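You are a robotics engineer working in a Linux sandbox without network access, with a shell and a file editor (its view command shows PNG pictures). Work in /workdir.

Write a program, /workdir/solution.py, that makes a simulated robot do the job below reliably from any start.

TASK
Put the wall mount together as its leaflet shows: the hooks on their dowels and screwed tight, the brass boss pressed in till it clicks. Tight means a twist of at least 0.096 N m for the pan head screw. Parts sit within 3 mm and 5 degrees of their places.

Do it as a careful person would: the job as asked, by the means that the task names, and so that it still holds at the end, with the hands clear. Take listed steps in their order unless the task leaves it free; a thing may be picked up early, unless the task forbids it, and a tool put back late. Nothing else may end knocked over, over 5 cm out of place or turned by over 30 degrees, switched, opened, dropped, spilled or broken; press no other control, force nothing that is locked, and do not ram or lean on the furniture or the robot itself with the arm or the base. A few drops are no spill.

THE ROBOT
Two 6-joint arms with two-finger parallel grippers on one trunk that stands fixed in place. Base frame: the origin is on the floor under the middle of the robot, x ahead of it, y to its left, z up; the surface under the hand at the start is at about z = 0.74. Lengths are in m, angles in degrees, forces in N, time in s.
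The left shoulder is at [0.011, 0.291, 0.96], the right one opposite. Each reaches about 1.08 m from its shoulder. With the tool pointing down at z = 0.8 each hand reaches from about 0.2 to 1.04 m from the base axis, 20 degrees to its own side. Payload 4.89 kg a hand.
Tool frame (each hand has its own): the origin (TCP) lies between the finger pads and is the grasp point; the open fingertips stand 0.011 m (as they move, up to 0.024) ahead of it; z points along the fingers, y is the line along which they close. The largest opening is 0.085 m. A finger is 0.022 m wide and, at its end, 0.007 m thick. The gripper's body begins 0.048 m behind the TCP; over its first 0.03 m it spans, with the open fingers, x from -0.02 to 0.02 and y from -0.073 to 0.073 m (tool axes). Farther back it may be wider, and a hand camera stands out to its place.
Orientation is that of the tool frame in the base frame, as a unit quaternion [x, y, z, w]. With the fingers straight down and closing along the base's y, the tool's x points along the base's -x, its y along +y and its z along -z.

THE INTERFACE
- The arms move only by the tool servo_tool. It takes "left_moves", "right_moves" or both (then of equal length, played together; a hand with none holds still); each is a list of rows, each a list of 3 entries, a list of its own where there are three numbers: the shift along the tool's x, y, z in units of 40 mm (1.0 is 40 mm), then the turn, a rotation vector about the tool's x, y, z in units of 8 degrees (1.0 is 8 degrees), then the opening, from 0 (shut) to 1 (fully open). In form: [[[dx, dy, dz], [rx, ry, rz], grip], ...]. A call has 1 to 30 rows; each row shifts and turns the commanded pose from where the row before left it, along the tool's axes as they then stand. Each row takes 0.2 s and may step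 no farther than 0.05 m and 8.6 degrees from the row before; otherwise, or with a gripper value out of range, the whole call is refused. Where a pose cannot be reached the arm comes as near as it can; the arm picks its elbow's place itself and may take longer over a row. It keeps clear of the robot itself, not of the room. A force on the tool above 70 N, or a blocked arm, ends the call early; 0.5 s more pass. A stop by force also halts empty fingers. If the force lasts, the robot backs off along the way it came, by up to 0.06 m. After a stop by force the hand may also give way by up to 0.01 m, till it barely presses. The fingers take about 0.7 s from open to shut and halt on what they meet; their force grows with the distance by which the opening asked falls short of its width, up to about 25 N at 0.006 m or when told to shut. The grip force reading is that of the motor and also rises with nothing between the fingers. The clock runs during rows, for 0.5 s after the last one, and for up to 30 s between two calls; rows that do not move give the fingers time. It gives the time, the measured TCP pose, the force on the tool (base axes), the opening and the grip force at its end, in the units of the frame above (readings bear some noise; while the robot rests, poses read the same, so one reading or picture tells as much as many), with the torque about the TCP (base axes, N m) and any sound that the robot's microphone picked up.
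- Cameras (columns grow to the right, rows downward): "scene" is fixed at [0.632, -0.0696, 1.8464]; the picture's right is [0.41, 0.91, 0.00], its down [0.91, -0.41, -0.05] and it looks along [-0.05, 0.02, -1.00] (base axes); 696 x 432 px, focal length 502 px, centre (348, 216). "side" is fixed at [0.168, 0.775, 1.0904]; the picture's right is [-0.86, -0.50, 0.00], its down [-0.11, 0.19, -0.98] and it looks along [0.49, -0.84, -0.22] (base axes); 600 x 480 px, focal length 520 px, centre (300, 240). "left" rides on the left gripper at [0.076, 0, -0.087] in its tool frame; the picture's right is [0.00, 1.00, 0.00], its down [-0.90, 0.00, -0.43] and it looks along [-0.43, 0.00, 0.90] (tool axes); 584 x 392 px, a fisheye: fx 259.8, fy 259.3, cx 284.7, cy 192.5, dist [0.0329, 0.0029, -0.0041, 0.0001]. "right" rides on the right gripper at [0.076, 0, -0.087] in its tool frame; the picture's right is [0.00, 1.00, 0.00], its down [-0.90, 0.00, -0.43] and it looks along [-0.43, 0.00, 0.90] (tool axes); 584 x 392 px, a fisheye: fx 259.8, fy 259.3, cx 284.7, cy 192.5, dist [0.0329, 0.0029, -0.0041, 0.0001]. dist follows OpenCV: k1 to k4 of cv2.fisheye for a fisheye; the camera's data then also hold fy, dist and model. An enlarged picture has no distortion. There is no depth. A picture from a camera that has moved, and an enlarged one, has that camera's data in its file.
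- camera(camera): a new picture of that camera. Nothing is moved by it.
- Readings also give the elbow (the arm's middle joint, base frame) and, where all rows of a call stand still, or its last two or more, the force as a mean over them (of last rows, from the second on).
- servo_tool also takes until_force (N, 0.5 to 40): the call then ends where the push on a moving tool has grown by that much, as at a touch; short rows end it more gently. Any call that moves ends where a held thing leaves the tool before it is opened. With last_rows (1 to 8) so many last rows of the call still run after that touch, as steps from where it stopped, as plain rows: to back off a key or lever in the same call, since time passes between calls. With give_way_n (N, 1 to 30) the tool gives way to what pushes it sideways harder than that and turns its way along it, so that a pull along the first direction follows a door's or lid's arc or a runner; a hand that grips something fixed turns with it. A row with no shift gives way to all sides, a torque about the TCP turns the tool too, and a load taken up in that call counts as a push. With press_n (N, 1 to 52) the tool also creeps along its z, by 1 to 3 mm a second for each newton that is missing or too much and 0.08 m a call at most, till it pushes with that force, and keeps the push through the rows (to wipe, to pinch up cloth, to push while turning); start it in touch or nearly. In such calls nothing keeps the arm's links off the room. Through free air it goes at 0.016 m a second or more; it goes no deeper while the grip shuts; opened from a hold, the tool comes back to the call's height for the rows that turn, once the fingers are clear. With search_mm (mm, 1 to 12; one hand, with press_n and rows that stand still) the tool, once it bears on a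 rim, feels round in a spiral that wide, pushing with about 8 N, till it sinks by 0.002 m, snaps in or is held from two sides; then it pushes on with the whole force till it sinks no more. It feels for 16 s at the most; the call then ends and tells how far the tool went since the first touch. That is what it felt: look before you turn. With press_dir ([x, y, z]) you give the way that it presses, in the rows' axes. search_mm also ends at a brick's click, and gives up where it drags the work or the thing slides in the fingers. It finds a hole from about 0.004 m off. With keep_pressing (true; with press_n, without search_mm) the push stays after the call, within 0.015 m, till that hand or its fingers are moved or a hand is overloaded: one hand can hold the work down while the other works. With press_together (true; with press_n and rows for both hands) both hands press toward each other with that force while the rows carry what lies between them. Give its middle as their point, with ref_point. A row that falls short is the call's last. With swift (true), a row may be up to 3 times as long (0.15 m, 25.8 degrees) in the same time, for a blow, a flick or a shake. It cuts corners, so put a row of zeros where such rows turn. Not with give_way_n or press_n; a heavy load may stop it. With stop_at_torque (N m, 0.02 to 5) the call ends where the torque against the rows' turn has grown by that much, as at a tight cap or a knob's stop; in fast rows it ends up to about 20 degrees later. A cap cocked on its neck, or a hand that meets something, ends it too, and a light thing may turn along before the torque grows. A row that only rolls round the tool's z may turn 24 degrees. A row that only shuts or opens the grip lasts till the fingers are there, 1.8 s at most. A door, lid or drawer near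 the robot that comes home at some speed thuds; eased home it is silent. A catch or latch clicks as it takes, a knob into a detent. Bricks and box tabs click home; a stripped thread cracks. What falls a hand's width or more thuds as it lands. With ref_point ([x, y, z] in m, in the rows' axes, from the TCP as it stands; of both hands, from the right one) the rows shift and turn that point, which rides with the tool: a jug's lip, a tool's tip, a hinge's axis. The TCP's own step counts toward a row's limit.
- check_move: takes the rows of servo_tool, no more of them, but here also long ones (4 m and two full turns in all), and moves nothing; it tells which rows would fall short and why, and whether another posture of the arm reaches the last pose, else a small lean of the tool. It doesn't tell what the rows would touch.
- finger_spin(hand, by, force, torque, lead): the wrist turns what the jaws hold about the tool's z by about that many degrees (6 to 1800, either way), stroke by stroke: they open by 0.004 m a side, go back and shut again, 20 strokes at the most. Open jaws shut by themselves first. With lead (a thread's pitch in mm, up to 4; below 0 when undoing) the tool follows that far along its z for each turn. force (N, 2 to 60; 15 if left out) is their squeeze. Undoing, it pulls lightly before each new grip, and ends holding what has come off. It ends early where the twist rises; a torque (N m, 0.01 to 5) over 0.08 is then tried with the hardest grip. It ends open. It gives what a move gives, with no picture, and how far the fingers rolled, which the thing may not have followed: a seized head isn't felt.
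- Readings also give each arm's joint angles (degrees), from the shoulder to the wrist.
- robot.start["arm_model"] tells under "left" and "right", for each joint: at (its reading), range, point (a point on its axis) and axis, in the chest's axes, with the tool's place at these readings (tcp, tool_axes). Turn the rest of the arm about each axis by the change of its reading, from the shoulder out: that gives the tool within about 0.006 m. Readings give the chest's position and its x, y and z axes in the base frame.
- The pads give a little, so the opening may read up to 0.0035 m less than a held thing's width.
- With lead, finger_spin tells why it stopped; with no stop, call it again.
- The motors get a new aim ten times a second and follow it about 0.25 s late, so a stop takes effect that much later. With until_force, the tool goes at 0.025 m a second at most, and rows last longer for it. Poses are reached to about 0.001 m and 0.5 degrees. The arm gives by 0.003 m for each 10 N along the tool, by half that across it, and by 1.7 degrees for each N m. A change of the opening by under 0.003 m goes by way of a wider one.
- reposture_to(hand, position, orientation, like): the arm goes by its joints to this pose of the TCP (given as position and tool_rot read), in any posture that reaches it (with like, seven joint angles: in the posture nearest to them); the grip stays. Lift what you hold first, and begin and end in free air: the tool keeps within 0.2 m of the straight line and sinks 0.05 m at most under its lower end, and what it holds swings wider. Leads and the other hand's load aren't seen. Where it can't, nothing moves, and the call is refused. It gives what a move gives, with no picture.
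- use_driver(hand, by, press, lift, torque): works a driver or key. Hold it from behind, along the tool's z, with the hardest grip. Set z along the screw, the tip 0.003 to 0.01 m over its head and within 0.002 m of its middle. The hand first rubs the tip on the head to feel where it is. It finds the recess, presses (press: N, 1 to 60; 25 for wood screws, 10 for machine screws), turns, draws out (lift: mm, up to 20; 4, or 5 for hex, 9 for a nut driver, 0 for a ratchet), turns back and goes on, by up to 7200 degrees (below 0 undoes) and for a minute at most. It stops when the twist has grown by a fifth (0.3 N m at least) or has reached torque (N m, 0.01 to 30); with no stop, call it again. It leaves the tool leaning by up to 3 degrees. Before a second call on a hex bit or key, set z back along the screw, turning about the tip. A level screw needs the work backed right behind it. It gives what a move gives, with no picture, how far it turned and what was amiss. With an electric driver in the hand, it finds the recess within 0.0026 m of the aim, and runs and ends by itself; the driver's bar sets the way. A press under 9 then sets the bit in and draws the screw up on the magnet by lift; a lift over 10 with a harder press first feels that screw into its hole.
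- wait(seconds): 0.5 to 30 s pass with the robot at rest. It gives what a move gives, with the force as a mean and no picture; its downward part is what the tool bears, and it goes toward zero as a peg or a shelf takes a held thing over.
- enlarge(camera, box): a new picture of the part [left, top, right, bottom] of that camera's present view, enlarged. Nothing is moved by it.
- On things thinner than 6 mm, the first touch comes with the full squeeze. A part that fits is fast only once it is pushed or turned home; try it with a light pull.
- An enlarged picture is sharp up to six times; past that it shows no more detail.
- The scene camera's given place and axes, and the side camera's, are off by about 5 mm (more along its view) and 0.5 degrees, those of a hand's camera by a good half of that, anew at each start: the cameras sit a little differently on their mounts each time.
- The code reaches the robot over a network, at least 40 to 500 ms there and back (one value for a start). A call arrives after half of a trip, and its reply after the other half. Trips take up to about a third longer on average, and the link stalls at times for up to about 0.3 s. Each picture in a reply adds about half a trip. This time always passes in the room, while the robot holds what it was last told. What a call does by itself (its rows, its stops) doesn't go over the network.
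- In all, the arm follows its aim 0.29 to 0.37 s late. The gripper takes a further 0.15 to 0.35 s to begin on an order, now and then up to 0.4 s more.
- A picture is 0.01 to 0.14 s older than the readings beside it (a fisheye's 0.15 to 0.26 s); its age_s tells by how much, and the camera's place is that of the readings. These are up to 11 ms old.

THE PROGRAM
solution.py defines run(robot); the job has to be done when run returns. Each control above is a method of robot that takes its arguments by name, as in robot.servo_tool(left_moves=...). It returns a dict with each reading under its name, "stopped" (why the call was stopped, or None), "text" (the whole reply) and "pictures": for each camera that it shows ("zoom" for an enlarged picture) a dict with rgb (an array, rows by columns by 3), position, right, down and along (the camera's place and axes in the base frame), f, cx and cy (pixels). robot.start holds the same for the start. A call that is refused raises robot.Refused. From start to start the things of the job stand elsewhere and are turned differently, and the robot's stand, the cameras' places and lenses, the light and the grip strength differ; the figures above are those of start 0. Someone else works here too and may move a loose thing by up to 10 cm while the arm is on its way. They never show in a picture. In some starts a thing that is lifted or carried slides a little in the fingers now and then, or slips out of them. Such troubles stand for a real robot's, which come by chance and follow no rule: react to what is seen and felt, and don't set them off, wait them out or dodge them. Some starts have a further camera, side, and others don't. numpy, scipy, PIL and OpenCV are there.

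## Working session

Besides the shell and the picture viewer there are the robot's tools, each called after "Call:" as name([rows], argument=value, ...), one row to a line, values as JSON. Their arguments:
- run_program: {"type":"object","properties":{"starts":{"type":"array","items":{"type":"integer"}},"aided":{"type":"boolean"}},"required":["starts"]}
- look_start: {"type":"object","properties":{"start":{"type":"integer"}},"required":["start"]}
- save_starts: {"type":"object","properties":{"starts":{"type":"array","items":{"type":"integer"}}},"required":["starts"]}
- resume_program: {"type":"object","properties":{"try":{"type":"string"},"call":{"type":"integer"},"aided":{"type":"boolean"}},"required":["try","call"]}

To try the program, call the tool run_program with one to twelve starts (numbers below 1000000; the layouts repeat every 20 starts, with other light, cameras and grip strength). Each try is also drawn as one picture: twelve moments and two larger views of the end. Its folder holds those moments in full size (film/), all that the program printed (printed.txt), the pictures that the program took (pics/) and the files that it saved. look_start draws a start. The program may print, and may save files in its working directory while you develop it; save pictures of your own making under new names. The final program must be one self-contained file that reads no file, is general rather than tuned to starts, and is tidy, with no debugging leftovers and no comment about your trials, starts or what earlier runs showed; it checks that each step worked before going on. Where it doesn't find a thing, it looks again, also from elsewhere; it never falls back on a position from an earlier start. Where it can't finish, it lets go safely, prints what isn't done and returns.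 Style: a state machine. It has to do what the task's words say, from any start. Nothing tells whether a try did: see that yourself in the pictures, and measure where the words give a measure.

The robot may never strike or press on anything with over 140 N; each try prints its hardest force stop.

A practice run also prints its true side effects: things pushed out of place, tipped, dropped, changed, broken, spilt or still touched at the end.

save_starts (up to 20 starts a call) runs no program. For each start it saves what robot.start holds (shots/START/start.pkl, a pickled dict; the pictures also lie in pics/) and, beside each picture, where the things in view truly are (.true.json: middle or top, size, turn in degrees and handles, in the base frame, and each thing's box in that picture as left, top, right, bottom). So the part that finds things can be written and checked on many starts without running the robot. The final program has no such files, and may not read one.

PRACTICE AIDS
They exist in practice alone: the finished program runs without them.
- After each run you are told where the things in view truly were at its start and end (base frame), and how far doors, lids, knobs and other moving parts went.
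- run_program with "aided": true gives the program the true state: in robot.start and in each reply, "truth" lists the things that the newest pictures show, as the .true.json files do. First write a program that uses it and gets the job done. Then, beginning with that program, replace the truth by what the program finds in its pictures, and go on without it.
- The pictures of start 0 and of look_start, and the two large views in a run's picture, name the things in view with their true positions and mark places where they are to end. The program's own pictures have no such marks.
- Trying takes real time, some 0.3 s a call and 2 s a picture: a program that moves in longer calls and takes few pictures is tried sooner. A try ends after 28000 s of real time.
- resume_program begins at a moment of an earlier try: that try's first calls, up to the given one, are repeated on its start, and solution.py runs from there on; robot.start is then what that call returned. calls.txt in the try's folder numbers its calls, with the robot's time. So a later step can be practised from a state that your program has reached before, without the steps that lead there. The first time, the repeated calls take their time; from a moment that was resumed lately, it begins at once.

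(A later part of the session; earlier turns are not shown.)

Call:
run_program(starts=[10,1,16,17], aided=true)

```text
start 10: the program ran to its end; ended at 911 s after 371 calls; force stops 0; side effects: none; picture: runs/013_start10/film.png
truly, at the start (base frame, m): beech dowel middle [0.582, 0.199, 0.767], turned 63.0 degrees; pine hook middle [0.666, 0.454, 0.788], turned -82.0 degrees; beech dowel middle [0.614, 0.422, 0.767], turned 102.0 degrees; pine hook middle [0.844, 0.418, 0.788], turned 115.0 degrees; pan head screw middle [0.6, -0.152, 0.766], turned 164.0 degrees; pan head screw middle [0.846, -0.17, 0.766], turned -56.0 degrees; brass boss middle [0.619, -0.305, 0.762], turned -35.0 degrees; amber screwdriver middle [0.828, -0.279, 0.837], turned -90.0 degrees; pointed oiled plaque middle [0.763, 0.05, 0.761], turned -90.0 degrees
truly, at the end (base frame, m): beech dowel middle [0.769, 0.121, 0.771], turned 55.0 degrees; pine hook middle [0.751, -0.022, 0.807], turned -91.0 degrees; beech dowel middle [0.767, -0.022, 0.771], turned 100.0 degrees; pine hook middle [0.753, 0.122, 0.807], turned -91.0 degrees; pan head screw middle [0.724, 0.122, 0.773], turned 130.0 degrees; pan head screw middle [0.722, -0.022, 0.773], turned -80.0 degrees; brass boss middle [0.751, 0.05, 0.773], turned 25.0 degrees
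time 911.0 pics 92

start 1: the program ran to its end; ended at 882 s after 369 calls; force stops 0; side effects: none; picture: runs/013_start1/film.png
truly, at the start (base frame, m): beech dowel middle [0.543, 0.192, 0.767], turned 67.0 degrees; pine hook middle [0.537, 0.043, 0.788], turned -55.0 degrees; beech dowel middle [0.822, 0.121, 0.767], turned 145.0 degrees; pine hook middle [0.72, 0.184, 0.788], turned -115.0 degrees; pan head screw middle [0.598, -0.113, 0.766], turned 126.0 degrees; pan head screw middle [0.785, -0.313, 0.766], turned 17.0 degrees; brass boss middle [0.53, -0.2, 0.762], turned 9.0 degrees; amber screwdriver middle [0.778, -0.429, 0.837], turned -90.0 degrees; pointed oiled plaque middle [0.713, -0.1, 0.761], turned -90.0 degrees
truly, at the end (base frame, m): beech dowel middle [0.717, -0.174, 0.771], turned 59.0 degrees; pine hook middle [0.702, -0.174, 0.807], turned -90.0 degrees; beech dowel middle [0.717, -0.029, 0.771], turned 147.0 degrees; pine hook middle [0.701, -0.03, 0.807], turned -90.0 degrees; pan head screw middle [0.672, -0.03, 0.773], turned 113.0 degrees; pan head screw middle [0.672, -0.174, 0.773], turned 1.0 degrees; brass boss middle [0.7, -0.102, 0.773], turned -51.0 degrees; amber screwdriver middle [0.776, -0.43, 0.837], turned -78.0 degrees
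time 881.5 pics 92

start 16: the program ran to its end; ended at 786 s after 283 calls; force stops 0; side effects: none; picture: runs/013_start16/film.png
truly, at the start (base frame, m): beech dowel middle [0.717, 0.419, 0.767], turned -17.0 degrees; pine hook middle [0.74, 0.292, 0.788], turned 159.0 degrees; beech dowel middle [0.597, 0.099, 0.767], turned 119.0 degrees; pine hook middle [0.789, 0.381, 0.788], turned -124.0 degrees; pan head screw middle [0.533, -0.259, 0.766], turned 160.0 degrees; pan head screw middle [0.534, -0.094, 0.766], turned 118.0 degrees; brass boss middle [0.582, 0.052, 0.762], turned -163.0 degrees; amber screwdriver middle [0.778, -0.329, 0.837], turned -90.0 degrees; pointed oiled plaque middle [0.713, 0.0, 0.761], turned -90.0 degrees; wall mount project board middle [0.788, 0.0, 0.771], turned -90.0 degrees
truly, at the end (base frame, m): beech dowel middle [0.718, 0.071, 0.771], turned -17.0 degrees; pine hook middle [0.702, 0.071, 0.807], turned -91.0 degrees; beech dowel middle [0.717, -0.073, 0.771], turned 123.0 degrees; pine hook middle [0.701, -0.073, 0.807], turned -90.0 degrees; pan head screw middle [0.673, 0.071, 0.773], turned 146.0 degrees; pan head screw middle [0.672, -0.073, 0.773], turned 101.0 degrees; brass boss middle [0.701, -0.001, 0.773], turned 137.0 degrees; amber screwdriver middle [0.779, -0.33, 0.837], turned -80.0 degrees
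time 786.0 pics 88

start 17: the program ran to its end; ended at 1315 s after 433 calls; force stops 0; side effects: none; picture: runs/013_start17/film.png
truly, at the start (base frame, m): beech dowel middle [0.643, 0.364, 0.767], turned -127.0 degrees; pine hook middle [0.63, 0.094, 0.788], turned -119.0 degrees; beech dowel middle [0.705, 0.346, 0.767], turned -79.0 degrees; pine hook middle [0.871, 0.457, 0.788], turned -145.0 degrees; pan head screw middle [0.729, -0.342, 0.766], turned -75.0 degrees; pan head screw middle [0.664, -0.052, 0.766], turned 128.0 degrees; brass boss middle [0.67, -0.325, 0.762], turned -165.0 degrees; amber screwdriver middle [0.828, -0.279, 0.837], turned -90.0 degrees; pointed oiled plaque middle [0.763, 0.05, 0.761], turned -90.0 degrees; wall mount project board middle [0.838, 0.05, 0.771], turned -90.0 degrees
truly, at the end (base frame, m): beech dowel middle [0.767, -0.021, 0.771], turned -121.0 degrees; pine hook middle [0.752, -0.021, 0.807], turned -90.0 degrees; beech dowel middle [0.769, 0.122, 0.771], turned -81.0 degrees; pine hook middle [0.754, 0.123, 0.807], turned -92.0 degrees; pan head screw middle [0.722, -0.021, 0.773], turned -105.0 degrees; pan head screw middle [0.724, 0.123, 0.773], turned 115.0 degrees; brass boss middle [0.751, 0.051, 0.773], turned 134.0 degrees
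Setback while about to tighten the left screw: the screw is not yet down and tight
Setback while about to tighten the left screw: the screw is not yet down and tight
Setback while about to tighten the left screw: the screw is not yet down and tight
Setback while about to tighten the left screw: the screwdriver has slid too far in the fingers
Setback while about to tighten the left screw: the screwdriver has to be taken anew from its stand
time 1315.0 pics 119
```

```bash
cd /workdir && python3 sm.py 013
```

```text
===== runs/013_start1
   0 right dowel: FIN CAL SUR APP PIC AIM?(0.47 d1 r1) INS... AIM?(0.55 d0 r0) INS... AIM?(0.56 d0 r0) INS... REL CHE
 156 left dowel: APP PIC AIM?(0.53 d1 r2) INS... AIM(0.61 d1 r1) INS. REL CHE
 209 right hook: APP PIC AIM(0.58 d0 r0) INS. REL CHE
 254 left hook: APP PIC AIM(0.56 d0 r1) INS. REL CHE
 295 left screw: APP PIC AIM(0.78 d1 r3) INS. REL CHE
 335 right screw: APP PIC AIM(0.74 d1 r1) INS. REL CHE
 363 left screw: APP PIC AIM(0.59 d2 r1) DRI h0.7 768 796 314!twist has  TRY WIT h-0.4
 554 right screw: AIM(0.59 d4 r2) DRI h0.5 382 848 530!twist has  TRY WIT h0.1
 751 screwdriver back: AIM(0.57 d2 r1) INS. REL CHE
 788 the boss: APP PIC AIM?(0.67 d2 r1) INS... REL CHE PRE <snap> CHE FIN END 881.5
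===== runs/013_start10
   0 right dowel: FIN CAL SUR APP PIC AIM(0.57 d1 r1) INS.. REL CHE
 105 left dowel: APP PIC AIM(0.57 d2 r0) INS... AIM(0.56 d1 r1) INS... AIM?(0.55 d0 r1) INS... AIM(0.52 d1 r1) INS... REL CHE
 234 right hook: APP PIC AIM(0.62 d2 r0) INS. REL CHE
 272 left hook: APP PIC AIM(0.56 d1 r0) INS. REL CHE
 312 left screw: APP PIC AIM(0.30 d4 r8) INS. REL CHE
 352 right screw: APP PIC AIM(0.35 d1 r2) INS. REL CHE
 382 left screw: APP PIC AIM(0.49 d1 r1) DRI h1.7 319 781 772!twist has  TRY WIT h0.4
 598 right screw: AIM(0.60 d6 r2) DRI h0.8 639 720 502!twist has  TRY WIT h0.6
 792 screwdriver back: AIM(0.52 d4 r1) INS. REL CHE
 821 the boss: APP PIC AIM?(0.77 d2 r1) INS... REL CHE PRE <snap> CHE FIN END 911.0
===== runs/013_start16
   0 right dowel: FIN CAL SUR APP PIC AIM(0.48 d1 r1) INS. REL CHE
  93 left dowel: APP PIC AIM(0.52 d1 r2) INS. REL CHE
 119 right hook: APP PIC AIM(0.51 d1 r1) INS. REL CHE
 154 left hook: APP PIC AIM(0.53 d1 r0) INS. REL CHE
 189 left screw: APP PIC AIM(0.77 d1 r2) INS. REL CHE
 229 right screw: APP PIC AIM(0.75 d1 r1) INS. REL CHE
 256 left screw: APP PIC AIM(0.60 d1 r1) DRI h0.6 660 744 572!twist has  TRY WIT h1.2
 458 right screw: AIM(0.61 d8 r4) DRI h0.4 642 451 744 49!twist has  TRY WIT h0.7
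 675 screwdriver back: AIM(0.59 d6 r3) INS. REL CHE
 702 the boss: APP PIC AIM?(0.73 d1 r1) INS... REL CHE PRE <snap> CHE FIN END 786.0
===== runs/013_start17
   0 right dowel: FIN CAL SUR APP PIC AIM(0.57 d0 r1) INS... AIM?(0.62 d1 r1) INS... AIM?(0.58 d0 r1) INS... REL CHE
 198 left dowel: APP PIC AIM(0.57 d2 r1) INS. REL CHE
 238 right hook: APP PIC AIM(0.56 d1 r0) INS. REL CHE
 281 left hook: APP PIC AIM(0.50 d1 r0) INS. REL CHE
 320 left screw: APP PIC AIM(0.69 d1 r2) INS. REL CHE
 363 right screw: APP PIC AIM(0.67 d0 r3) INS. REL CHE
 411 left screw: APP PIC AIM(0.64 d2 r1) DRI h1.2 476 730 183!bit has fo WIT h0.1 [[the screw is not yet down and tight]] REC AIM(0.60 d9 r4) DRI h0.6 0!bit has fo WIT h0.6 [[the screw is not yet down and tight]] REC AIM(0.60 d3 r2) DRI h1.1 41!bit has le WIT h0.7 [[the screw is not yet down and tight]] REC AIM(0.61 d10 r4) [[the screwdriver has slid too far in the fingers]] REC [[the screwdriver has to be taken anew from its stand]] REC
 806 screwdriver back: AIM(0.51 d1 r0) INS. REL CHE
 841 left screw: APP PIC AIM(0.61 d3 r1) DRI h1.0 283!twist has  TRY WIT h0.7
 968 right screw: AIM(0.60 d1 r1) DRI h0.7 594 785 643!twist has  TRY WIT h0.5
1186 screwdriver back: AIM(0.56 d6 r2) INS. REL CHE
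1219 the boss: APP PIC AIM(0.68 d2 r1) INS.. REL CHE PRE <snap> CHE FIN END 1315.0
```

```bash
cd /workdir && awk '/== APPROACH put in the right dowel/,/== NEXT_STEP put in the right dowel/' runs/013_start1/log.txt | cut -c1-260 | grep -v "        err" | head -120; grep "cal " runs/013_start*/log.txt
```

```text
  54.7 == APPROACH put in the right dowel
  60.0     #34 servo_ l n8  at [-167.2  290.7   70.8] F[-0.9 -0.5  0. ] T[0.   0.   0.05] w19.2 
  60.0     pic 21 left f377
  60.0       fit refit HOOK [21] 0.49 seen 0.11 at [ 20.97 277.34 -18.43] d [-0.25  0.37  0.  ] dr [ 0.    0.   -0.19]
  60.0       fit refit DOWEL [21] 0.54 seen 1.00 at [-170.15  292.42  -18.43] d [0.22 0.97 0.  ] dr [0. 0. 0.]
  60.0       fit refit HOOK [21] 0.49 seen 0.22 at [-163.23  152.34  -18.43] d [0.37 0.28 0.  ] dr [ 0.    0.   -0.31]
  60.0     pic 22 left f1523
  60.0       fit refit DOWEL [22] 0.65 seen 1.00 at [-170.15  292.07  -18.43] d [0.22 0.61 0.  ] dr [0. 0. 0.]
  60.0 grasp left cost 17 lean 0 spin 0 short 0 [-170.15  292.07   -3.43]
  60.0 == PICK put in the right dowel
  62.5     #37 servo_ l n3  at [-169.4  292.8   44.2] F[ 0.4  0.  -0.3] T[-0.03  0.02 -0.02] w19.2 
  64.2     #38 servo_ l n5 {'until_force': 5} at [-170.3  292.6   23.8] F[1.1 1.3 0. ] T[-0.02 -0.01 -0.02] w19.2 
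  65.6     #39 servo_ l n1  at [-170.3  292.6   23.8] F[ 0.   0.6 -0.3] T[-0.01  0.01  0.02] w7.9 
  67.1     #40 servo_ l n4  at [-170.3  292.1   38.5] F[0.3 0.4 0.4] T[-0.02 -0.03 -0.03] w7.9 
  67.1 == AIM put in the right dowel
  69.9     #41 servo_ r n8  at [-292.3 -378.9  306.9] F[ 0.2  0.1 -0.3] T[ 0.01  0.01 -0.03] w85.1 
  73.2     #42 servo_ l n12  at [ 18.4 -73.8  59. ] F[-0.6 -0.1  0.4] T[ 0.01 -0.02  0.01] w7.9 
  77.8     #43 servo_ r n17  at [  97.5 -222.9  176.1] F[ 0.3 -0.2 -0.1] T[ 0.   -0.02 -0.03] w85.1 
  77.8     pic 23 left f1122
  77.8     pic 24 right f1525
  77.8       mark 23 None
  77.8       mark 24 (array([0.4 , 0.16, 0.  ]), array([  5.97, -72.01,   0.27]))
  77.8       fit fit_held DOWEL [23, 24] 0.47 seen 0.38 at [ 19.7  -72.77  16.24] d [ 1.04  0.7  -0.43] dr [ 0.33 -0.89 -0.05]
  77.8 truth [('dowel', [19.0, -73.0, 32.0], 67.0, 0), ('hook', [-176.0, 143.0, 18.0], -55.0, 0), ('dowel', [109.0, 221.0, -3.0], 145.0, 0), ('hook', [7.0, 284.0, 18.0], -115.0, 0), ('screw', [-115.0, -13.0, -4.0], 126.0, 0), ('screw', [72.0, -213.0, -4.0], 17
  77.8 == INSERT put in the right dowel
  80.7     #46 servo_ l n2  at [  5.3 -72.9  45.9] F[ 0.7 -0.1  0.5] T[ 0.02 -0.01 -0.01] w7.9 
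  82.6     #47 servo_ l n7 {'until_force': 3} at [  5.7 -72.3  42.2] F[-1.  -1.  -0.3] T[0.01 0.05 0.  ] w7.9 {'stopped': 'stopped in row 6 (left hand): the force on the tool changed by as much as was asked; the commanded pose now li'}
  83.8     #48 servo_ l n2  at [  5.7 -72.3  45.7] F[ 0.8 -0.2  1.1] T[0.01 0.   0.01] w7.9 
  85.0     #49 servo_ l n2  at [  4.6 -72.5  46.6] F[-0.5  0.2 -0.1] T[-0.01  0.    0.02] w7.9 
  86.1     #50 servo_ l n2  at [  5.9 -72.1  46.4] F[ 0.   0.8 -1.1] T[ 0.02 -0.02 -0.01] w7.9 
  87.3     #51 servo_ l n2  at [  5.9 -73.1  46.5] F[-0.1  0.7 -0.2] T[ 0.    0.   -0.03] w7.9 
  88.5     #52 servo_ l n2  at [  5.7 -72.4  45.5] F[ 0.9  0.4 -0.4] T[ 0.01 -0.01 -0.03] w7.9 
  90.3     #53 servo_ l n7 {'until_force': 3} at [  5.7 -72.3  42. ] F[-0.3  0.3  0.3] T[ 0.02  0.02 -0.01] w7.9 {'stopped': 'stopped in row 6 (left hand): the force on the tool changed by as much as was asked; the commanded pose now li'}
  91.5     #54 servo_ l n2  at [  4.5 -72.5  46.7] F[-0.5  0.3  0.2] T[-0.01 -0.02 -0.01] w7.9 
  92.7     #55 servo_ l n2  at [  4.5 -72.6  46.5] F[-0.4  0.6 -0.7] T[0.   0.01 0.02] w7.9 
  93.8     #56 servo_ l n2  at [  5.9 -72.5  45.4] F[-1.1 -0.5 -0.5] T[ 0.02 -0.01 -0.01] w7.9 
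  95.0     #57 servo_ l n2  at [  5.9 -72.5  45.5] F[-0.1 -0.6  0.5] T[-0.02  0.    0.03] w7.9 
  96.2     #58 servo_ l n2  at [  5.9 -73.3  45.3] F[-1.3 -0.3  0. ] T[0.02 0.01 0.  ] w7.9 
  97.3     #59 servo_ l n2  at [  5.  -73.6  46.5] F[-0.1  0.2 -0.5] T[-0.02  0.   -0.02] w7.9 
  99.2     #60 servo_ l n7 {'until_force': 3} at [  4.1 -72.7  42.7] F[ 0.3 -0.7  0.3] T[ 0.01 -0.03  0.  ] w7.9 {'stopped': 'stopped in row 6 (left hand): the force on the tool changed by as much as was asked; the commanded pose now li'}
 100.3     #61 servo_ l n2  at [  5.3 -72.5  47.4] F[0.3 0.4 0.2] T[-0.01 -0.01 -0.02] w7.9 
 100.3 == AIM put in the right dowel
 102.4     #62 servo_ l n6  at [ 17.2 -72.   58.8] F[ 0.5 -0.1  0.1] T[ 0.03 -0.01  0.04] w7.9 
 102.4     pic 25 left f1127
 102.4     pic 26 right f1523
 102.4       mark 25 None
 102.4       mark 26 (array([-0.07, -0.02,  0.  ]), array([  5.9 , -72.03,   0.27]))
 102.4       fit fit_held DOWEL [25, 26] 0.55 seen 0.36 at [ 17.6  -71.51  16.45] d [-0.11 -0.33  0.33] dr [-0.1   0.26 -0.01]
 102.4 truth [('dowel', [17.0, -72.0, 32.0], 67.0, 1), ('hook', [-176.0, 143.0, 18.0], -55.0, 0), ('dowel', [109.0, 221.0, -3.0], 145.0, 0), ('hook', [7.0, 284.0, 18.0], -115.0, 0), ('screw', [-115.0, -13.0, -4.0], 126.0, 0), ('screw', [72.0, -213.0, -4.0], 17
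 102.4 == INSERT put in the right dowel
 105.8     #65 servo_ l n2  at [  5.4 -70.5  46.1] F[ 0.1  0.5 -0.8] T[0.   0.01 0.01] w7.9 
 107.0     #66 servo_ l n2  at [  5.7 -72.4  46.2] F[-0.6  0.3 -0.9] T[-0.01  0.    0.01] w7.9 
 108.2     #67 servo_ l n2  at [  5.7 -72.3  46.2] F[ 0.2 -0.4 -1.3] T[ 0.    0.01 -0.01] w7.9 
 109.3     #68 servo_ l n2  at [  6.2 -71.2  45.1] F[-0.9  0.1  0.1] T[0.   0.01 0.01] w7.9 
 110.5     #69 servo_ l n2  at [  5.  -71.8  45. ] F[-0.2  0.3 -0.6] T[ 0.   -0.02  0.02] w7.9 
 112.2     #70 servo_ l n7 {'until_force': 3} at [  5.1 -72.7  42.1] F[-0.1  0.3  0.5] T[ 0.01 -0.01  0.  ] w7.9 {'stopped': 'stopped in row 5 (left hand): the force on the tool changed by as much as was asked; the commanded pose now li'}
 113.4     #71 servo_ l n2  at [  5.  -71.7  46.3] F[-0.4 -0.8  0.4] T[-0.02  0.02  0.03] w7.9 
 114.5     #72 servo_ l n2  at [  5.1 -72.6  45.1] F[-0.1  0.8  0.5] T[-0.01 -0.01 -0.01] w7.9 
 115.7     #73 servo_ l n2  at [  4.9 -72.6  45.7] F[0.1 0.  0. ] T[ 0.   -0.04  0.  ] w7.9 
 117.7     #74 servo_ l n7 {'until_force': 3} at [  4.3 -72.3  42.2] F[ 0.2 -0.3  1.5] T[ 0.04 -0.01  0.01] w7.9 {'stopped': 'stopped in row 7 (left hand): the force on the tool changed by as much as was asked; the commanded pose now li'}
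 118.9     #75 servo_ l n2  at [  4.3 -73.8  46.5] F[-0.2 -0.3 -0.2] T[-0.01 -0.01  0.02] w7.9 
 120.1     #76 servo_ l n2  at [  5.3 -73.3  46.3] F[0.6 0.2 0.2] T[ 0.02 -0.02 -0.03] w7.9 
 121.2     #77 servo_ l n2  at [  6.5 -73.3  45.5] F[ 0.9  0.1 -0.2] T[0.02 0.01 0.  ] w7.9 
 122.4     #78 servo_ l n2  at [  6.1 -71.4  45.4] F[ 0.5 -0.2 -0.7] T[ 0.   -0.01  0.01] w7.9 
 123.6     #79 servo_ l n2  at [  4.9 -72.5  45.6] F[-0.5  0.5  1. ] T[0.03 0.   0.  ] w7.9 
 124.7     #80 servo_ l n2  at [  4.9 -72.5  45.5] F[-0.3  0.4  0.7] T[ 0.01 -0.02  0.01] w7.9 
 126.7     #81 servo_ l n7 {'until_force': 3} at [  4.9 -72.8  42.4] F[-0.3  1.   0.3] T[ 0.05 -0.03  0.03] w7.9 {'stopped': 'stopped in row 6 (left hand): the force on the tool changed by as much as was asked; the commanded pose now li'}
 127.8     #82 servo_ l n2  at [  6.  -73.   45.1] F[0.6 0.3 0.3] T[0.   0.02 0.  ] w7.9 
 127.8 == AIM put in the right dowel
 130.0     #83 servo_ l n6  at [ 18.  -73.2  57.5] F[ 0.5 -0.5  0.4] T[ 0.02  0.02 -0.02] w7.9 
 130.0     pic 27 left f1114
 130.0     pic 28 right f1523
 130.0       mark 27 None
 130.0       mark 28 (array([ 0.03, -0.08,  0.  ]), array([  5.93, -72.11,   0.27]))
 130.0       fit fit_held DOWEL [27, 28] 0.56 seen 0.36 at [ 18.71 -72.54  14.99] d [ 0.31  0.25 -0.16] dr [ 0.29 -0.17 -0.04]
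 130.0 truth [('dowel', [18.0, -73.0, 31.0], 67.0, 1), ('hook', [-176.0, 143.0, 18.0], -55.0, 0), ('dowel', [109.0, 221.0, -3.0], 145.0, 0), ('hook', [7.0, 284.0, 18.0], -115.0, 0), ('screw', [-115.0, -13.0, -4.0], 126.0, 0), ('screw', [72.0, -213.0, -4.0], 17
 130.0 == INSERT put in the right dowel
 133.4     #86 servo_ l n2  at [  4.7 -72.1  44.6] F[ 0.7 -0.1 -0.5] T[ 0.02  0.   -0.01] w7.9 
 134.5     #87 servo_ l n2  at [  4.8 -72.5  45.4] F[ 0.2  0.7 -0.4] T[0.   0.01 0.  ] w7.9 
 135.7     #88 servo_ l n2  at [  5.6 -72.3  46. ] F[ 0.3 -0.7 -0.3] T[-0.02  0.01 -0.02] w7.9 
 136.9     #89 servo_ l n2  at [  5.6 -72.2  46.1] F[-0.2  0.1 -0.6] T[-0.01 -0.03  0.  ] w7.9 
 138.0     #90 servo_ l n2  at [  4.2 -71.1  46.2] F[ 0.8 -1.   0.5] T[ 0.   -0.03  0.  ] w7.9 
 139.7     #91 servo_ l n7 {'until_force': 3} at [  4.9 -70.2  42.8] F[-0.1  1.2  0.4] T[ 0.01  0.03 -0.02] w7.9 {'stopped': 'stopped in row 5 (left hand): the force on the tool changed by as much as was asked; the commanded pose now li'}
 140.9     #92 servo_ l n2  at [  5.  -70.9  47.4] F[ 0.4 -0.7  0.3] T[ 0.03  0.01 -0.03] w7.9 
 142.0     #93 servo_ l n2  at [  4.3 -72.2  46.9] F[ 0.1 -0.1 -0.3] T[ 0.   -0.01 -0.01] w7.9 
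 143.2     #94 servo_ l n2  at [  5.3 -72.   45.6] F[0.5 0.5 0.1] T[ 0.04 -0.04  0.01] w7.9 
 144.4     #95 servo_ l n2  at [  4.4 -73.2  45.6] F[-0.7 -0.9 -0.2] T[ 0.    0.01 -0.03] w7.9 
 146.0     #96 servo_ l n7 {'until_force': 3} at [  4.4 -73.3  43. ] F[-0.1  0.2  1.1] T[0.01 0.02 0.01] w7.9 {'stopped': 'stopped in row 5 (left hand): the force on the tool changed by as much as was asked; the commanded pose now li'}
 147.3     #97 servo_ l n2  at [  4.5 -73.1  45.9] F[0.4 0.1 0.7] T[ 0.03 -0.01 -0.03] w7.9 
 148.5     #98 servo_ l n2  at [  5.5 -72.1  46. ] F[-0.1 -0.4 -0.9] T[ 0.01 -0.04  0.01] w7.9 
 150.7     #99 servo_ l n7 {'until_force': 3} at [  5.3 -72.   38.7] F[-0.2  0.3  0.1] T[ 0.03  0.01 -0.01] w7.9 
 153.0     #100 servo_ l n8 {'until_force': 4} at [  4.7 -72.6  27.8] F[ 0.3  0.3 -0.2] T[0.02 0.   0.  ] w7.9 {'stopped': 'stopped in row 8 (left hand): the force on the tool changed by as much as was asked; the commanded pose now li'}
 153.0 == RELEASE put in the right dowel
 154.3     #101 servo_ l n1  at [  4.7 -72.6  27.9] F[0.  1.2 0.1] T[-0.02  0.02  0.  ] w18.8 
 156.3     #102 servo_ l n6  at [  5.2 -72.3  74.5] F[-0.1 -0.4 -0.1] T[ 0.    0.   -0.02] w18.8 
 156.3 == CHECK put in the right dowel
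 156.3     pic 29 left f1521
 156.3     pic 30 right f1519
 156.3       fit fit_seated DOWEL [29, 30] 0.53 seen 0.61 at [  5.97 -72.21 -15.03] d [ 0.04 -0.1  -0.3 ] dr [ 0.13 -1.78  0.  ]
 156.3 truth [('dowel', [5.0, -73.0, 1.0], 67.0, 0), ('hook', [-176.0, 143.0, 18.0], -55.0, 0), ('dowel', [109.0, 221.0, -3.0], 145.0, 0), ('hook', [7.0, 284.0, 18.0], -115.0, 0), ('screw', [-115.0, -13.0, -4.0], 126.0, 0), ('screw', [72.0, -213.0, -4.0], 17.0
 156.3 == NEXT_STEP put in the right dowel
runs/013_start1/log.txt:  14.5 cal right [ 0.19 -0.62  1.2 ] [ 0.01 -0.14  0.1 ] [ 714.27 -100.18  770.24] -0.01791709856752375
runs/013_start1/log.txt:  31.2 cal left [-2.13  0.35 -0.59] [0.35 0.18 0.27] [ 713.26 -100.16  770.3 ] 0.030832117691460107
runs/013_start10/log.txt:  17.1 cal right [ 4.95  0.68 -2.  ] [ 0.26 -0.18 -0.31] [763.04  51.41 770.17] -0.23428090517919506
runs/013_start10/log.txt:  35.3 cal left [-1.81  0.95 -7.97] [-0.18 -0.31  0.1 ] [762.82  50.15 769.31] -0.13501396094047766
runs/013_start16/log.txt:  14.1 cal right [0.29 1.03 7.98] [ 0.01  0.23 -0.02] [712.04   0.14 770.44] -0.008909084202543553
runs/013_start16/log.txt:  31.6 cal left [ 3.04 -1.56  1.51] [ 0.    0.39 -0.16] [713.16  -0.45 771.42] 0.2426199644163271
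runs/013_start17/log.txt:  20.2 cal right [-1.77  1.79  3.62] [ 0.4   0.29 -0.1 ] [764.31  50.45 770.8 ] 0.23394118096471675
runs/013_start17/log.txt:  41.4 cal left [-1.42  0.94  1.92] [-0.26 -0.05 -0.18] [763.17  50.5  771.19] 0.04916458115094056
```

```bash
cd /workdir && python3 sm.py 012 | grep -E "dowel|boss|=====" | cut -c1-200; awk '/== APPROACH tighten the left screw/,/== NEXT_STEP put the screwdriver back/' runs/013_start17/log.txt | cut -c1-330 | grep -v "        err" | head -120
```

```text
===== runs/012_start6
   0 right dowel: FIN CAL SUR APP PIC AIM(0.57 d1 r1) INS. REL
 123 left dowel: APP PIC AIM(0.58 d1 r1) INS... AIM(0.60 d1 r0) INS.. REL
 811 the boss: APP APP PIC AIM(0.10 d2 r5+) INS.. REL PRE <snap> FIN END 896.8
===== runs/012_start8
   0 right dowel: FIN CAL SUR APP PIC AIM(0.52 d1 r1) INS.. REL
 110 left dowel: APP PIC AIM(0.56 d1 r1) INS.. REL
 699 the boss: APP PIC AIM(0.73 d1 r1) INS... AIM(0.71 d1 r0) INS... AIM(0.27 d4 r8+) INS. <snap> REL PRE FIN END 801.8
===== runs/012_start9
   0 right dowel: FIN CAL SUR APP PIC AIM(0.47 d0 r3+) INS.. REL
 104 left dowel: APP PIC AIM(0.59 d1 r1) INS. REL
 779 the boss: APP PIC AIM(0.69 d1 r1) INS. <snap> REL PRE FIN END 846.2
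===== runs/012_start10
   0 right dowel: FIN CAL [[the left camera shows too few of the plaque's holes]] REC CAL [[the left camera shows too few of the plaque's holes]] REC CAL [[the left camera shows too few of the plaque'
===== runs/012_start12
   0 right dowel: FIN CAL SUR APP PIC AIM(0.61 d0 r1) INS. REL
  92 left dowel: APP PIC AIM(0.58 d1 r2) INS. REL
 884 the boss: APP PIC AIM(0.19 d1 r2+) INS. <snap> REL PRE FIN END 948.1
===== runs/012_start13
   0 right dowel: FIN CAL SUR APP PIC AIM(0.61 d1 r1) INS.. REL
  97 left dowel: APP PIC AIM(0.48 d1 r2+) INS. REL
 756 the boss: APP PIC AIM?(0.67 d1 r1) INS... <snap> REL PRE FIN END 831.7
===== runs/012_start14
   0 right dowel: FIN CAL SUR APP PIC AIM(0.62 d0 r1) INS. REL
 102 left dowel: APP PIC AIM(0.56 d0 r1) INS. REL
 755 the boss: APP PIC AIM(0.75 d1 r0) INS. <snap> REL PRE FIN END 818.4
===== runs/012_start15
   0 right dowel: FIN CAL SUR APP PIC AIM(0.58 d1 r1) INS.. REL
 109 left dowel: APP PIC AIM(0.48 d1 r1+) INS.. REL
 762 the boss: APP PIC AIM(0.76 d1 r1) INS... <snap> REL PRE FIN END 841.2
 410.6 == APPROACH tighten the left screw
 417.0     #217 servo_ r n8  at [  63.9 -332.1  197.8] F[-0.2  0.1 -0.5] T[-0.03  0.01 -0.02] w38.6 
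 417.0     pic 61 right f507
 417.0       fit refit DRIVER [61] 0.78 seen 0.87 at [  67.64 -330.18  -18.7 ] d [1.09 0.19 0.  ] dr [-0.43 -0.59 -0.  ]
 417.0     pic 62 right f556
 417.0       fit refit DRIVER [62] 0.78 seen 0.87 at [  67.54 -330.26  -18.7 ] d [0.99 0.1  0.  ] dr [-0.49 -0.54  0.  ]
 417.0 grasp right cost 21 lean 0 spin 0 short 0 [  66.75 -329.53   66.29]
 417.0 == PICK tighten the left screw
 420.2     #220 servo_ r n2  at [  64.5 -331.1  185.3] F[0.9 0.9 0. ] T[0.02 0.02 0.01] w38.6 
 421.8     #221 servo_ r n2  at [  66.5 -329.1  183.2] F[ 0.  -0.3 -0.4] T[0.01 0.01 0.01] w38.6 
 425.8     #222 servo_ r n15 {'until_force': 5} at [  67.3 -329.5  116.8] F[ 0.4 -1.3 -0.5] T[-0.04 -0.03  0.  ] w38.6 
 427.5     #223 servo_ r n1  at [  67.2 -329.5  117. ] F[-0.1  0.9  0. ] T[-0.02 -0.01  0.02] w28.2 
 431.0     #224 servo_ r n12  at [  67.7 -329.   177.6] F[ 0.  0. -1.] T[-0.03  0.03 -0.01] w28.2 
 431.0 == AIM tighten the left screw
 436.2     #225 servo_ l n18  at [-345.6  422.6  314.8] F[-0.2  0.3 -0.4] T[-0.01  0.03  0.01] w85.1 
 440.4     #226 servo_ r n15  at [-39.8  58.7 178. ] F[-0.2  0.1 -0.6] T[-0.04  0.01 -0.01] w28.2 
 445.2     #227 servo_ l n17  at [ 43.1 219.2 202.6] F[-0.5  0.   0.1] T[ 0.01 -0.03 -0.01] w85.1 
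 445.2     pic 63 right f1089
 445.2     pic 64 left f1515
 445.2       fit find SCREW [63] 0.56 seen 1.00 at [-39.58  70.28  -0.77] d [ 1.82 -0.94  0.  ] dr [0. 0. 0.]
 445.2       mark 63 (array([ 1.82, -0.94,  0.  ]), array([-39.34,  70.16,  27.23]))
 445.2       fit find SCREW [64] 0.59 seen 1.00 at [-39.06  70.52  -0.77] d [ 2.35 -0.7   0.  ] dr [0. 0. 0.]
 445.2       mark 64 (array([ 2.35, -0.7 ,  0.  ]), array([-38.81,  70.4 ,  27.23]))
 445.2       fit fit_held DRIVER [63, 64] 0.64 seen 0.53 at [-42.19  58.35  41.53] d [-1.81  0.68 -0.57] dr [-0.02  0.62  0.01]
 445.2 truth [('dowel', [5.0, -74.0, 0.0], -120.0, 1), ('hook', [-10.0, -74.0, 36.0], -89.0, 0), ('dowel', [4.0, 70.0, 0.0], -78.0, 1), ('hook', [-11.0, 69.0, 36.0], -90.0, 0), ('screw', [-40.0, -74.0, 13.0], -74.0, 0), ('screw', [-40.0, 70.0, 13.0], 130.0, 0), ('boss', [-93.0, -376.0, -9.0], -165.0, 0), ('screwdriver', [-43.0, 
 445.2 cpu 3.1
 445.2 == DRIVE tighten the left screw
 450.3     #230 servo_ r n2  at [-37.6  68.4 167.7] F[-0.3 -0.2 -1. ] T[-0.01  0.02  0.01] w28.2 
 451.9     #231 servo_ r n2  at [-37.5  69.4 168.6] F[ 0.4 -0.1 -0.4] T[0.02 0.01 0.02] w28.2 
 453.3     #232 wait r n0 {'seconds': 0.5} at [-37.4  69.3 168.6] F[ 0.5  0.  -1.2] T[-0.01  0.   -0.01] w28.2 
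 454.8     #233 wait r n0 {'seconds': 0.5} at [-37.4  69.3 168.5] F[ 0.8  0.7 -0.5] T[0.02 0.02 0.01] w28.2 
 456.4     #234 wait r n0 {'seconds': 0.5} at [-37.4  69.3 168.6] F[ 0.4 -0.7 -1.8] T[-0.02 -0.03 -0.01] w28.2 
 456.4 hang 1.2
 456.4       truth [('screw', [-40.0, -74.0, 13.0], -74.0, 0), ('screw', [-40.0, 70.0, 13.0], 130.0, 0), ('screwdriver', [-40.0, 69.0, 117.0], -90.0, 0), ('plaque', [0.0, -2.0, -10.0], -90.0, 0)]
 515.5     #236 use_dr r n0 {'hand': 'right', 'by': 7200, 'press': 10, 'lift': 4, 'torque': 0.2} at [-43.1  68.9 163.7] F[-0.6 -0.3 -0.6] T[ 0.01 -0.02 -0.01] w28.2 {'turned': 476.0}
 561.5     #237 use_dr r n0 {'hand': 'right', 'by': 7200, 'press': 10, 'lift': 4, 'torque': 0.2} at [-43.   69.5 160.7] F[ 0.1  0.  -1.7] T[0.   0.   0.01] w28.2 {'turned': 730.0}
 582.8     #238 use_dr r n0 {'hand': 'right', 'by': 7200, 'press': 10, 'lift': 4, 'torque': 0.2} at [-42.2  63.2 147.9] F[-0.4 -0.3  0.2] T[-0.04  0.03 -0.02] w28.2 {'stopped': 'the bit has found no recess', 'turned': 183.0}
 582.8       truth [('screw', [-40.0, -74.0, 13.0], -74.0, 0), ('screw', [-40.0, 70.0, 3.0], 22.0, 0), ('screwdriver', [-44.0, 65.0, 97.0], -126.0, 1), ('plaque', [0.0, -2.0, -10.0], -90.0, 0)]
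 582.8 == WITHDRAW tighten the left screw
 589.7     #240 servo_ r n26  at [-41.5  63.3 155.1] F[-0.4 -1.1 -0.9] T[0.03 0.02 0.02] w28.2 
 591.2     #241 wait r n0 {'seconds': 0.5} at [-41.6  63.3 155. ] F[-0.9  0.3 -0.2] T[0.   0.04 0.02] w28.2 
 592.7     #242 wait r n0 {'seconds': 0.5} at [-41.6  63.3 155. ] F[ 0.1  0.9 -0.3] T[-0.02  0.04 -0.03] w28.2 
 594.2     #243 wait r n0 {'seconds': 0.5} at [-41.6  63.3 155. ] F[0.7 0.1 0.1] T[ 0.02 -0.03 -0.02] w28.2 
 594.2 hang 0.1
 594.2       truth [('screw', [-40.0, -74.0, 13.0], -74.0, 0), ('screw', [-40.0, 70.0, 3.0], 22.0, 0), ('screwdriver', [-44.0, 65.0, 104.0], -126.0, 2), ('plaque', [0.0, -2.0, -10.0], -90.0, 0)]
 597.1     #245 servo_ r n6  at [-41.8  62.4 169.7] F[ 0.   0.2 -0.9] T[ 0.    0.02 -0.04] w28.2 
 597.1     pic 68 right f1466
 597.1     pic 69 left f1510
 597.1       fit fit_seated SCREW [68, 69] 0.54 seen 1.00 at [-39.    70.06 -10.28] d [ 2.63 -1.22  1.68] dr [-0.3   0.53  0.  ]
 597.1 truth [('dowel', [5.0, -74.0, 0.0], -120.0, 0), ('hook', [-10.0, -74.0, 36.0], -89.0, 0), ('dowel', [5.0, 69.0, 0.0], -78.0, 1), ('hook', [-11.0, 69.0, 36.0], -90.0, 0), ('screw', [-40.0, -74.0, 13.0], -74.0, 0), ('screw', [-40.0, 70.0, 3.0], 22.0, 0), ('boss', [-93.0, -376.0, -9.0], -165.0, 0), ('screwdriver', [-44.0, 64
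 597.1 PRINT Setback while about to tighten the left screw: the screw is not yet down and tight
 597.1 == RECOVER tighten the left screw
 597.1 truth [('dowel', [5.0, -74.0, 0.0], -120.0, 0), ('hook', [-10.0, -74.0, 36.0], -89.0, 0), ('dowel', [5.0, 69.0, 0.0], -78.0, 1), ('hook', [-11.0, 69.0, 36.0], -90.0, 0), ('screw', [-40.0, -74.0, 13.0], -74.0, 0), ('screw', [-40.0, 70.0, 3.0], 22.0, 0), ('boss', [-93.0, -376.0, -9.0], -165.0, 0), ('screwdriver', [-44.0, 64
 597.1 == NEXT_STEP tighten the left screw
 597.1 == AIM tighten the left screw
 603.7     #248 servo_ r n13  at [-37.1  57.8 169.6] F[ 0.1  0.8 -0.3] T[0.   0.01 0.02] w28.2 
 603.7     pic 70 right f1092
 603.7     pic 71 left f1519
 603.7       fit find SCREW [70] 0.59 seen 1.00 at [-38.82  70.42 -10.28] d [0.18 0.36 0.  ] dr [0. 0. 0.]
 603.7       mark 70 (array([0.18, 0.36, 0.  ]), array([-38.82,  70.42,  17.72]))
 603.7       fit find SCREW [71] 0.54 seen 0.95 at [-38.81  70.22 -10.28] d [0.19 0.16 0.  ] dr [0. 0. 0.]
 603.7       mark 71 (array([0.19, 0.16, 0.  ]), array([-38.81,  70.22,  17.72]))
 603.7       fit fit_held DRIVER [70, 71] 0.60 seen 0.53 at [-47.57  57.64  33.81] d [-9.   -1.04  0.49] dr [-0.48  4.19  0.07]
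 603.7 truth [('dowel', [5.0, -74.0, 0.0], -120.0, 0), ('hook', [-10.0, -74.0, 36.0], -89.0, 0), ('dowel', [5.0, 69.0, 0.0], -78.0, 1), ('hook', [-11.0, 69.0, 36.0], -90.0, 0), ('screw', [-40.0, -74.0, 13.0], -74.0, 0), ('screw', [-40.0, 70.0, 3.0], 22.0, 0), ('boss', [-93.0, -376.0, -9.0], -165.0, 0), ('screwdriver', [-42.0, 58
 603.7 cpu 3.4
 603.7 == DRIVE tighten the left screw
 609.6     #251 servo_ r n2  at [-38.6  69.5 158.1] F[-0.6 -0.3 -0.2] T[-0.03 -0.03 -0.01] w28.2 
 611.0     #252 wait r n0 {'seconds': 0.5} at [-38.5  69.4 157.9] F[-0.7 -0.1 -0.7] T[0.   0.04 0.01] w28.2 
 612.5     #253 wait r n0 {'seconds': 0.5} at [-38.5  69.4 158. ] F[ 0.3  0.  -0.4] T[ 0.02  0.03 -0.02] w28.2 
 614.0     #254 wait r n0 {'seconds': 0.5} at [-38.5  69.4 158. ] F[-0.7 -0.5 -0.6] T[-0.02  0.   -0.04] w28.2 
 614.0 hang 0.6
 614.0       truth [('screw', [-40.0, -74.0, 13.0], -74.0, 0), ('screw', [-40.0, 70.0, 3.0], 22.0, 0), ('screwdriver', [-40.0, 70.0, 107.0], -90.0, 0), ('plaque', [0.0, -2.0, -10.0], -90.0, 0)]
 677.8     #256 use_dr r n0 {'hand': 'right', 'by': 7200, 'press': 10, 'lift': 4, 'torque': 0.2} at [-31.3  68.7 142.1] F[ 0.3  0.  -0.8] T[ 0.01  0.03 -0.01] w28.2 {'stopped': 'the bit has found no recess'}
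 677.8       truth [('screw', [-40.0, -73.0, 13.0], -75.0, 0), ('screw', [-40.0, 71.0, 4.0], 27.0, 0), ('screwdriver', [-34.0, 65.0, 92.0], -37.0, 4), ('plaque', [0.0, -1.0, -10.0], -90.0, 0)]
 677.8 == WITHDRAW tighten the left screw
 684.8     #258 servo_ r n26  at [-31.   68.7 150.2] F[ 0.2 -0.7 -0.3] T[-0.02 -0.01  0.02] w28.2 
 686.3     #259 wait r n0 {'seconds': 0.5} at [-31.   68.6 150.3] F[ 0.1  0.4 -0.1] T[ 0.02 -0.02 -0.03] w28.2 
 687.8     #260 wait r n0 {'seconds': 0.5} at [-31.   68.6 150.3] F[ 0.5  0.3 -0.9] T[ 0.02 -0.04  0.01] w28.2 
 689.3     #261 wait r n0 {'seconds': 0.5} at [-31.   68.6 150.3] F[ 0.2  0.  -0.8] T[0.   0.03 0.  ] w28.2 
 689.3 hang 0.6
 689.3       truth [('screw', [-40.0, -73.0, 13.0], -75.0, 0), ('screw', [-40.0, 71.0, 4.0], 27.0, 0), ('screwdriver', [-33.0, 65.0, 100.0], -37.0, 4), ('plaque', [0.0, -1.0, -10.0], -90.0, 0)]
 692.4     #263 servo_ r n6  at [-31.   68.8 165.5] F[-0.1 -0.1 -0.9] T[0.03 0.   0.  ] w28.2 
 692.4     pic 75 right f1473
 692.4     pic 76 left f1511
 692.4       fit fit_seated SCREW [75, 76] 0.59 seen 1.00 at [-38.87  71.91 -10.35] d [2.76 0.63 1.61] dr [-0.14  0.44  0.  ]
 692.4 truth [('dowel', [4.0, -73.0, 0.0], -120.0, 0), ('hook', [-11.0, -73.0, 36.0], -90.0, 0), ('dowel', [5.0, 71.0, 0.0], -79.0, 2), ('hook', [-11.0, 72.0, 36.0], -91.0, 0), ('screw', [-40.0, -73.0, 13.0], -75.0, 0), ('screw', [-40.0, 71.0, 4.0], 27.0, 0), ('boss', [-93.0, -376.0, -9.0], -165.0, 0), ('screwdriver', [-33.0, 65
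 692.4 PRINT Setback while about to tighten the left screw: the screw is not yet down and tight
 692.4 == RECOVER tighten the left screw
 692.4 truth [('dowel', [4.0, -73.0, 0.0], -120.0, 0), ('hook', [-11.0, -73.0, 36.0], -90.0, 0), ('dowel', [5.0, 71.0, 0.0], -79.0, 2), ('hook', [-11.0, 72.0, 36.0], -91.0, 0), ('screw', [-40.0, -73.0, 13.0], -75.0, 0), ('screw', [-40.0, 71.0, 4.0], 27.0, 0), ('boss', [-93.0, -376.0, -9.0], -165.0, 0), ('screwdriver', [-33.0, 65
 692.4 == NEXT_STEP tighten the left screw
 692.4 == AIM tighten the left screw
 699.7     #266 servo_ r n16  at [-39.3  60.6 170.6] F[-0.4  0.1 -0.6] T[ 0.01  0.01 -0.02] w28.2 
 699.7     pic 77 right f1080
 699.7     pic 78 left f1519
 699.7       fit find SCREW [77] 0.65 seen 1.00 at [-38.54  71.96 -10.35] d [0.33 0.05 0.  ] dr [0. 0. 0.]
 699.7       mark 77 (array([0.33, 0.05, 0.  ]), array([-38.54,  71.96,  17.65]))
 699.7       fit find SCREW [78] 0.49 seen 0.95 at [-38.95  72.03 -10.35] d [-0.08  0.12  0.  ] dr [0. 0. 0.]
 699.7       mark 78 (array([-0.08,  0.12,  0.  ]), array([-38.95,  72.03,  17.65]))
 699.7       fit fit_held DRIVER [77, 78] 0.60 seen 0.52 at [-42.52  61.81  34.45] d [-3.09  0.3   0.04] dr [0.12 1.8  0.07]
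 699.7 truth [('dowel', [4.0, -73.0, 0.0], -120.0, 0), ('hook', [-11.0, -73.0, 36.0], -90.0, 0), ('dowel', [5.0, 71.0, 0.0], -79.0, 2), ('hook', [-11.0, 72.0, 36.0], -91.0, 0), ('screw', [-40.0, -73.0, 13.0], -75.0, 0), ('screw', [-40.0, 71.0, 4.0], 27.0, 0), ('boss', [-93.0, -376.0, -9.0], -165.0, 0), ('screwdriver', [-41.0, 61
 699.7 cpu 3.5
 699.7 == DRIVE tighten the left screw
 705.4     #269 servo_ r n2  at [-40.7  71.5 160.1] F[0.4 0.5 0.1] T[-0.04  0.   -0.02] w28.2 
 706.9     #270 servo_ r n2  at [-39.7  71.4 159. ] F[-0.1 -0.6 -0.6] T[ 0.01 -0.01 -0.01] w28.2 
 708.4     #271 wait r n0 {'seconds': 0.5} at [-39.7  71.4 159. ] F[-0.5  0.3 -0.6] T[0.01 0.01 0.  ] w28.2 
 709.9     #272 wait r n0 {'seconds': 0.5} at [-39.7  71.4 159. ] F[-0.7  0.3 -1.3] T[-0.02  0.02  0.03] w28.2 
 711.3     #273 wait r n0 {'seconds': 0.5} at [-39.7  71.4 159. ] F[ 0.1  0.2 -1.4] T[-0.01  0.01 -0.02] w28.2 
 711.3 hang 1.1
 711.3       truth [('screw', [-40.0, -73.0, 13.0], -75.0, 0), ('screw', [-40.0, 71.0, 4.0], 27.0, 0), ('screwdriver', [-40.0, 72.0, 108.0], -90.0, 0), ('plaque', [0.0, -1.0, -10.0], -90.0, 0)]
 784.5     #275 use_dr r n0 {'hand': 'right', 'by': 7200, 'press': 10, 'lift': 4, 'torque': 0.2} at [-32.4  55.6 134.6] F[ 0.  -1.1  0.6] T[-0.06 -0.01  0.01] w28.2 {'stopped': 'the bit has left its recess', 'turned': 41.0}
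 784.5       truth [('screw', [-41.0, -70.0, 13.0], -76.0, 0), ('screw', [-39.0, 74.0, 4.0], 27.0, 0), ('screwdriver', [-38.0, 58.0, 84.0], -126.0, 8), ('plaque', [0.0, 1.0, -10.0], -91.0, 0)]
 784.5 == WITHDRAW tighten the left screw
 791.4     #277 servo_ r n26  at [-32.6  56.2 140.7] F[ 0.6 -1.1 -0.9] T[-0.23 -0.06  0.02] w28.2 
 792.9     #278 wait r n0 {'seconds': 0.5} at [-32.7  56.2 140.8] F[ 0.4 -0.5 -1.6] T[-0.26 -0.04  0.  ] w28.2 
 794.3     #279 wait r n0 {'seconds': 0.5} at [-32.7  56.2 140.9] F[ 0.9 -1.5  0.4] T[-0.12  0.01  0.01] w28.2 
 795.8     #280 wait r n0 {'seconds': 0.5} at [-32.8  56.2 140.8] F[ 0.5 -1.8 -1. ] T[-0.25  0.    0.01] w28.2 
 795.8 hang 0.7
 795.8       truth [('screw', [-41.0, -70.0, 13.0], -76.0, 0), ('screw', [-39.0, 74.0, 4.0], 27.0, 0), ('screwdriver', [-39.0, 59.0, 91.0], -126.0, 8), ('plaque', [0.0, 1.0, -10.0], -91.0, 0)]
 798.8     #282 servo_ r n6  at [-31.1  56.1 155.9] F[-1.1 -0.7 -0.6] T[-0.01  0.   -0.05] w28.2 
 798.8     pic 82 right f1446
```

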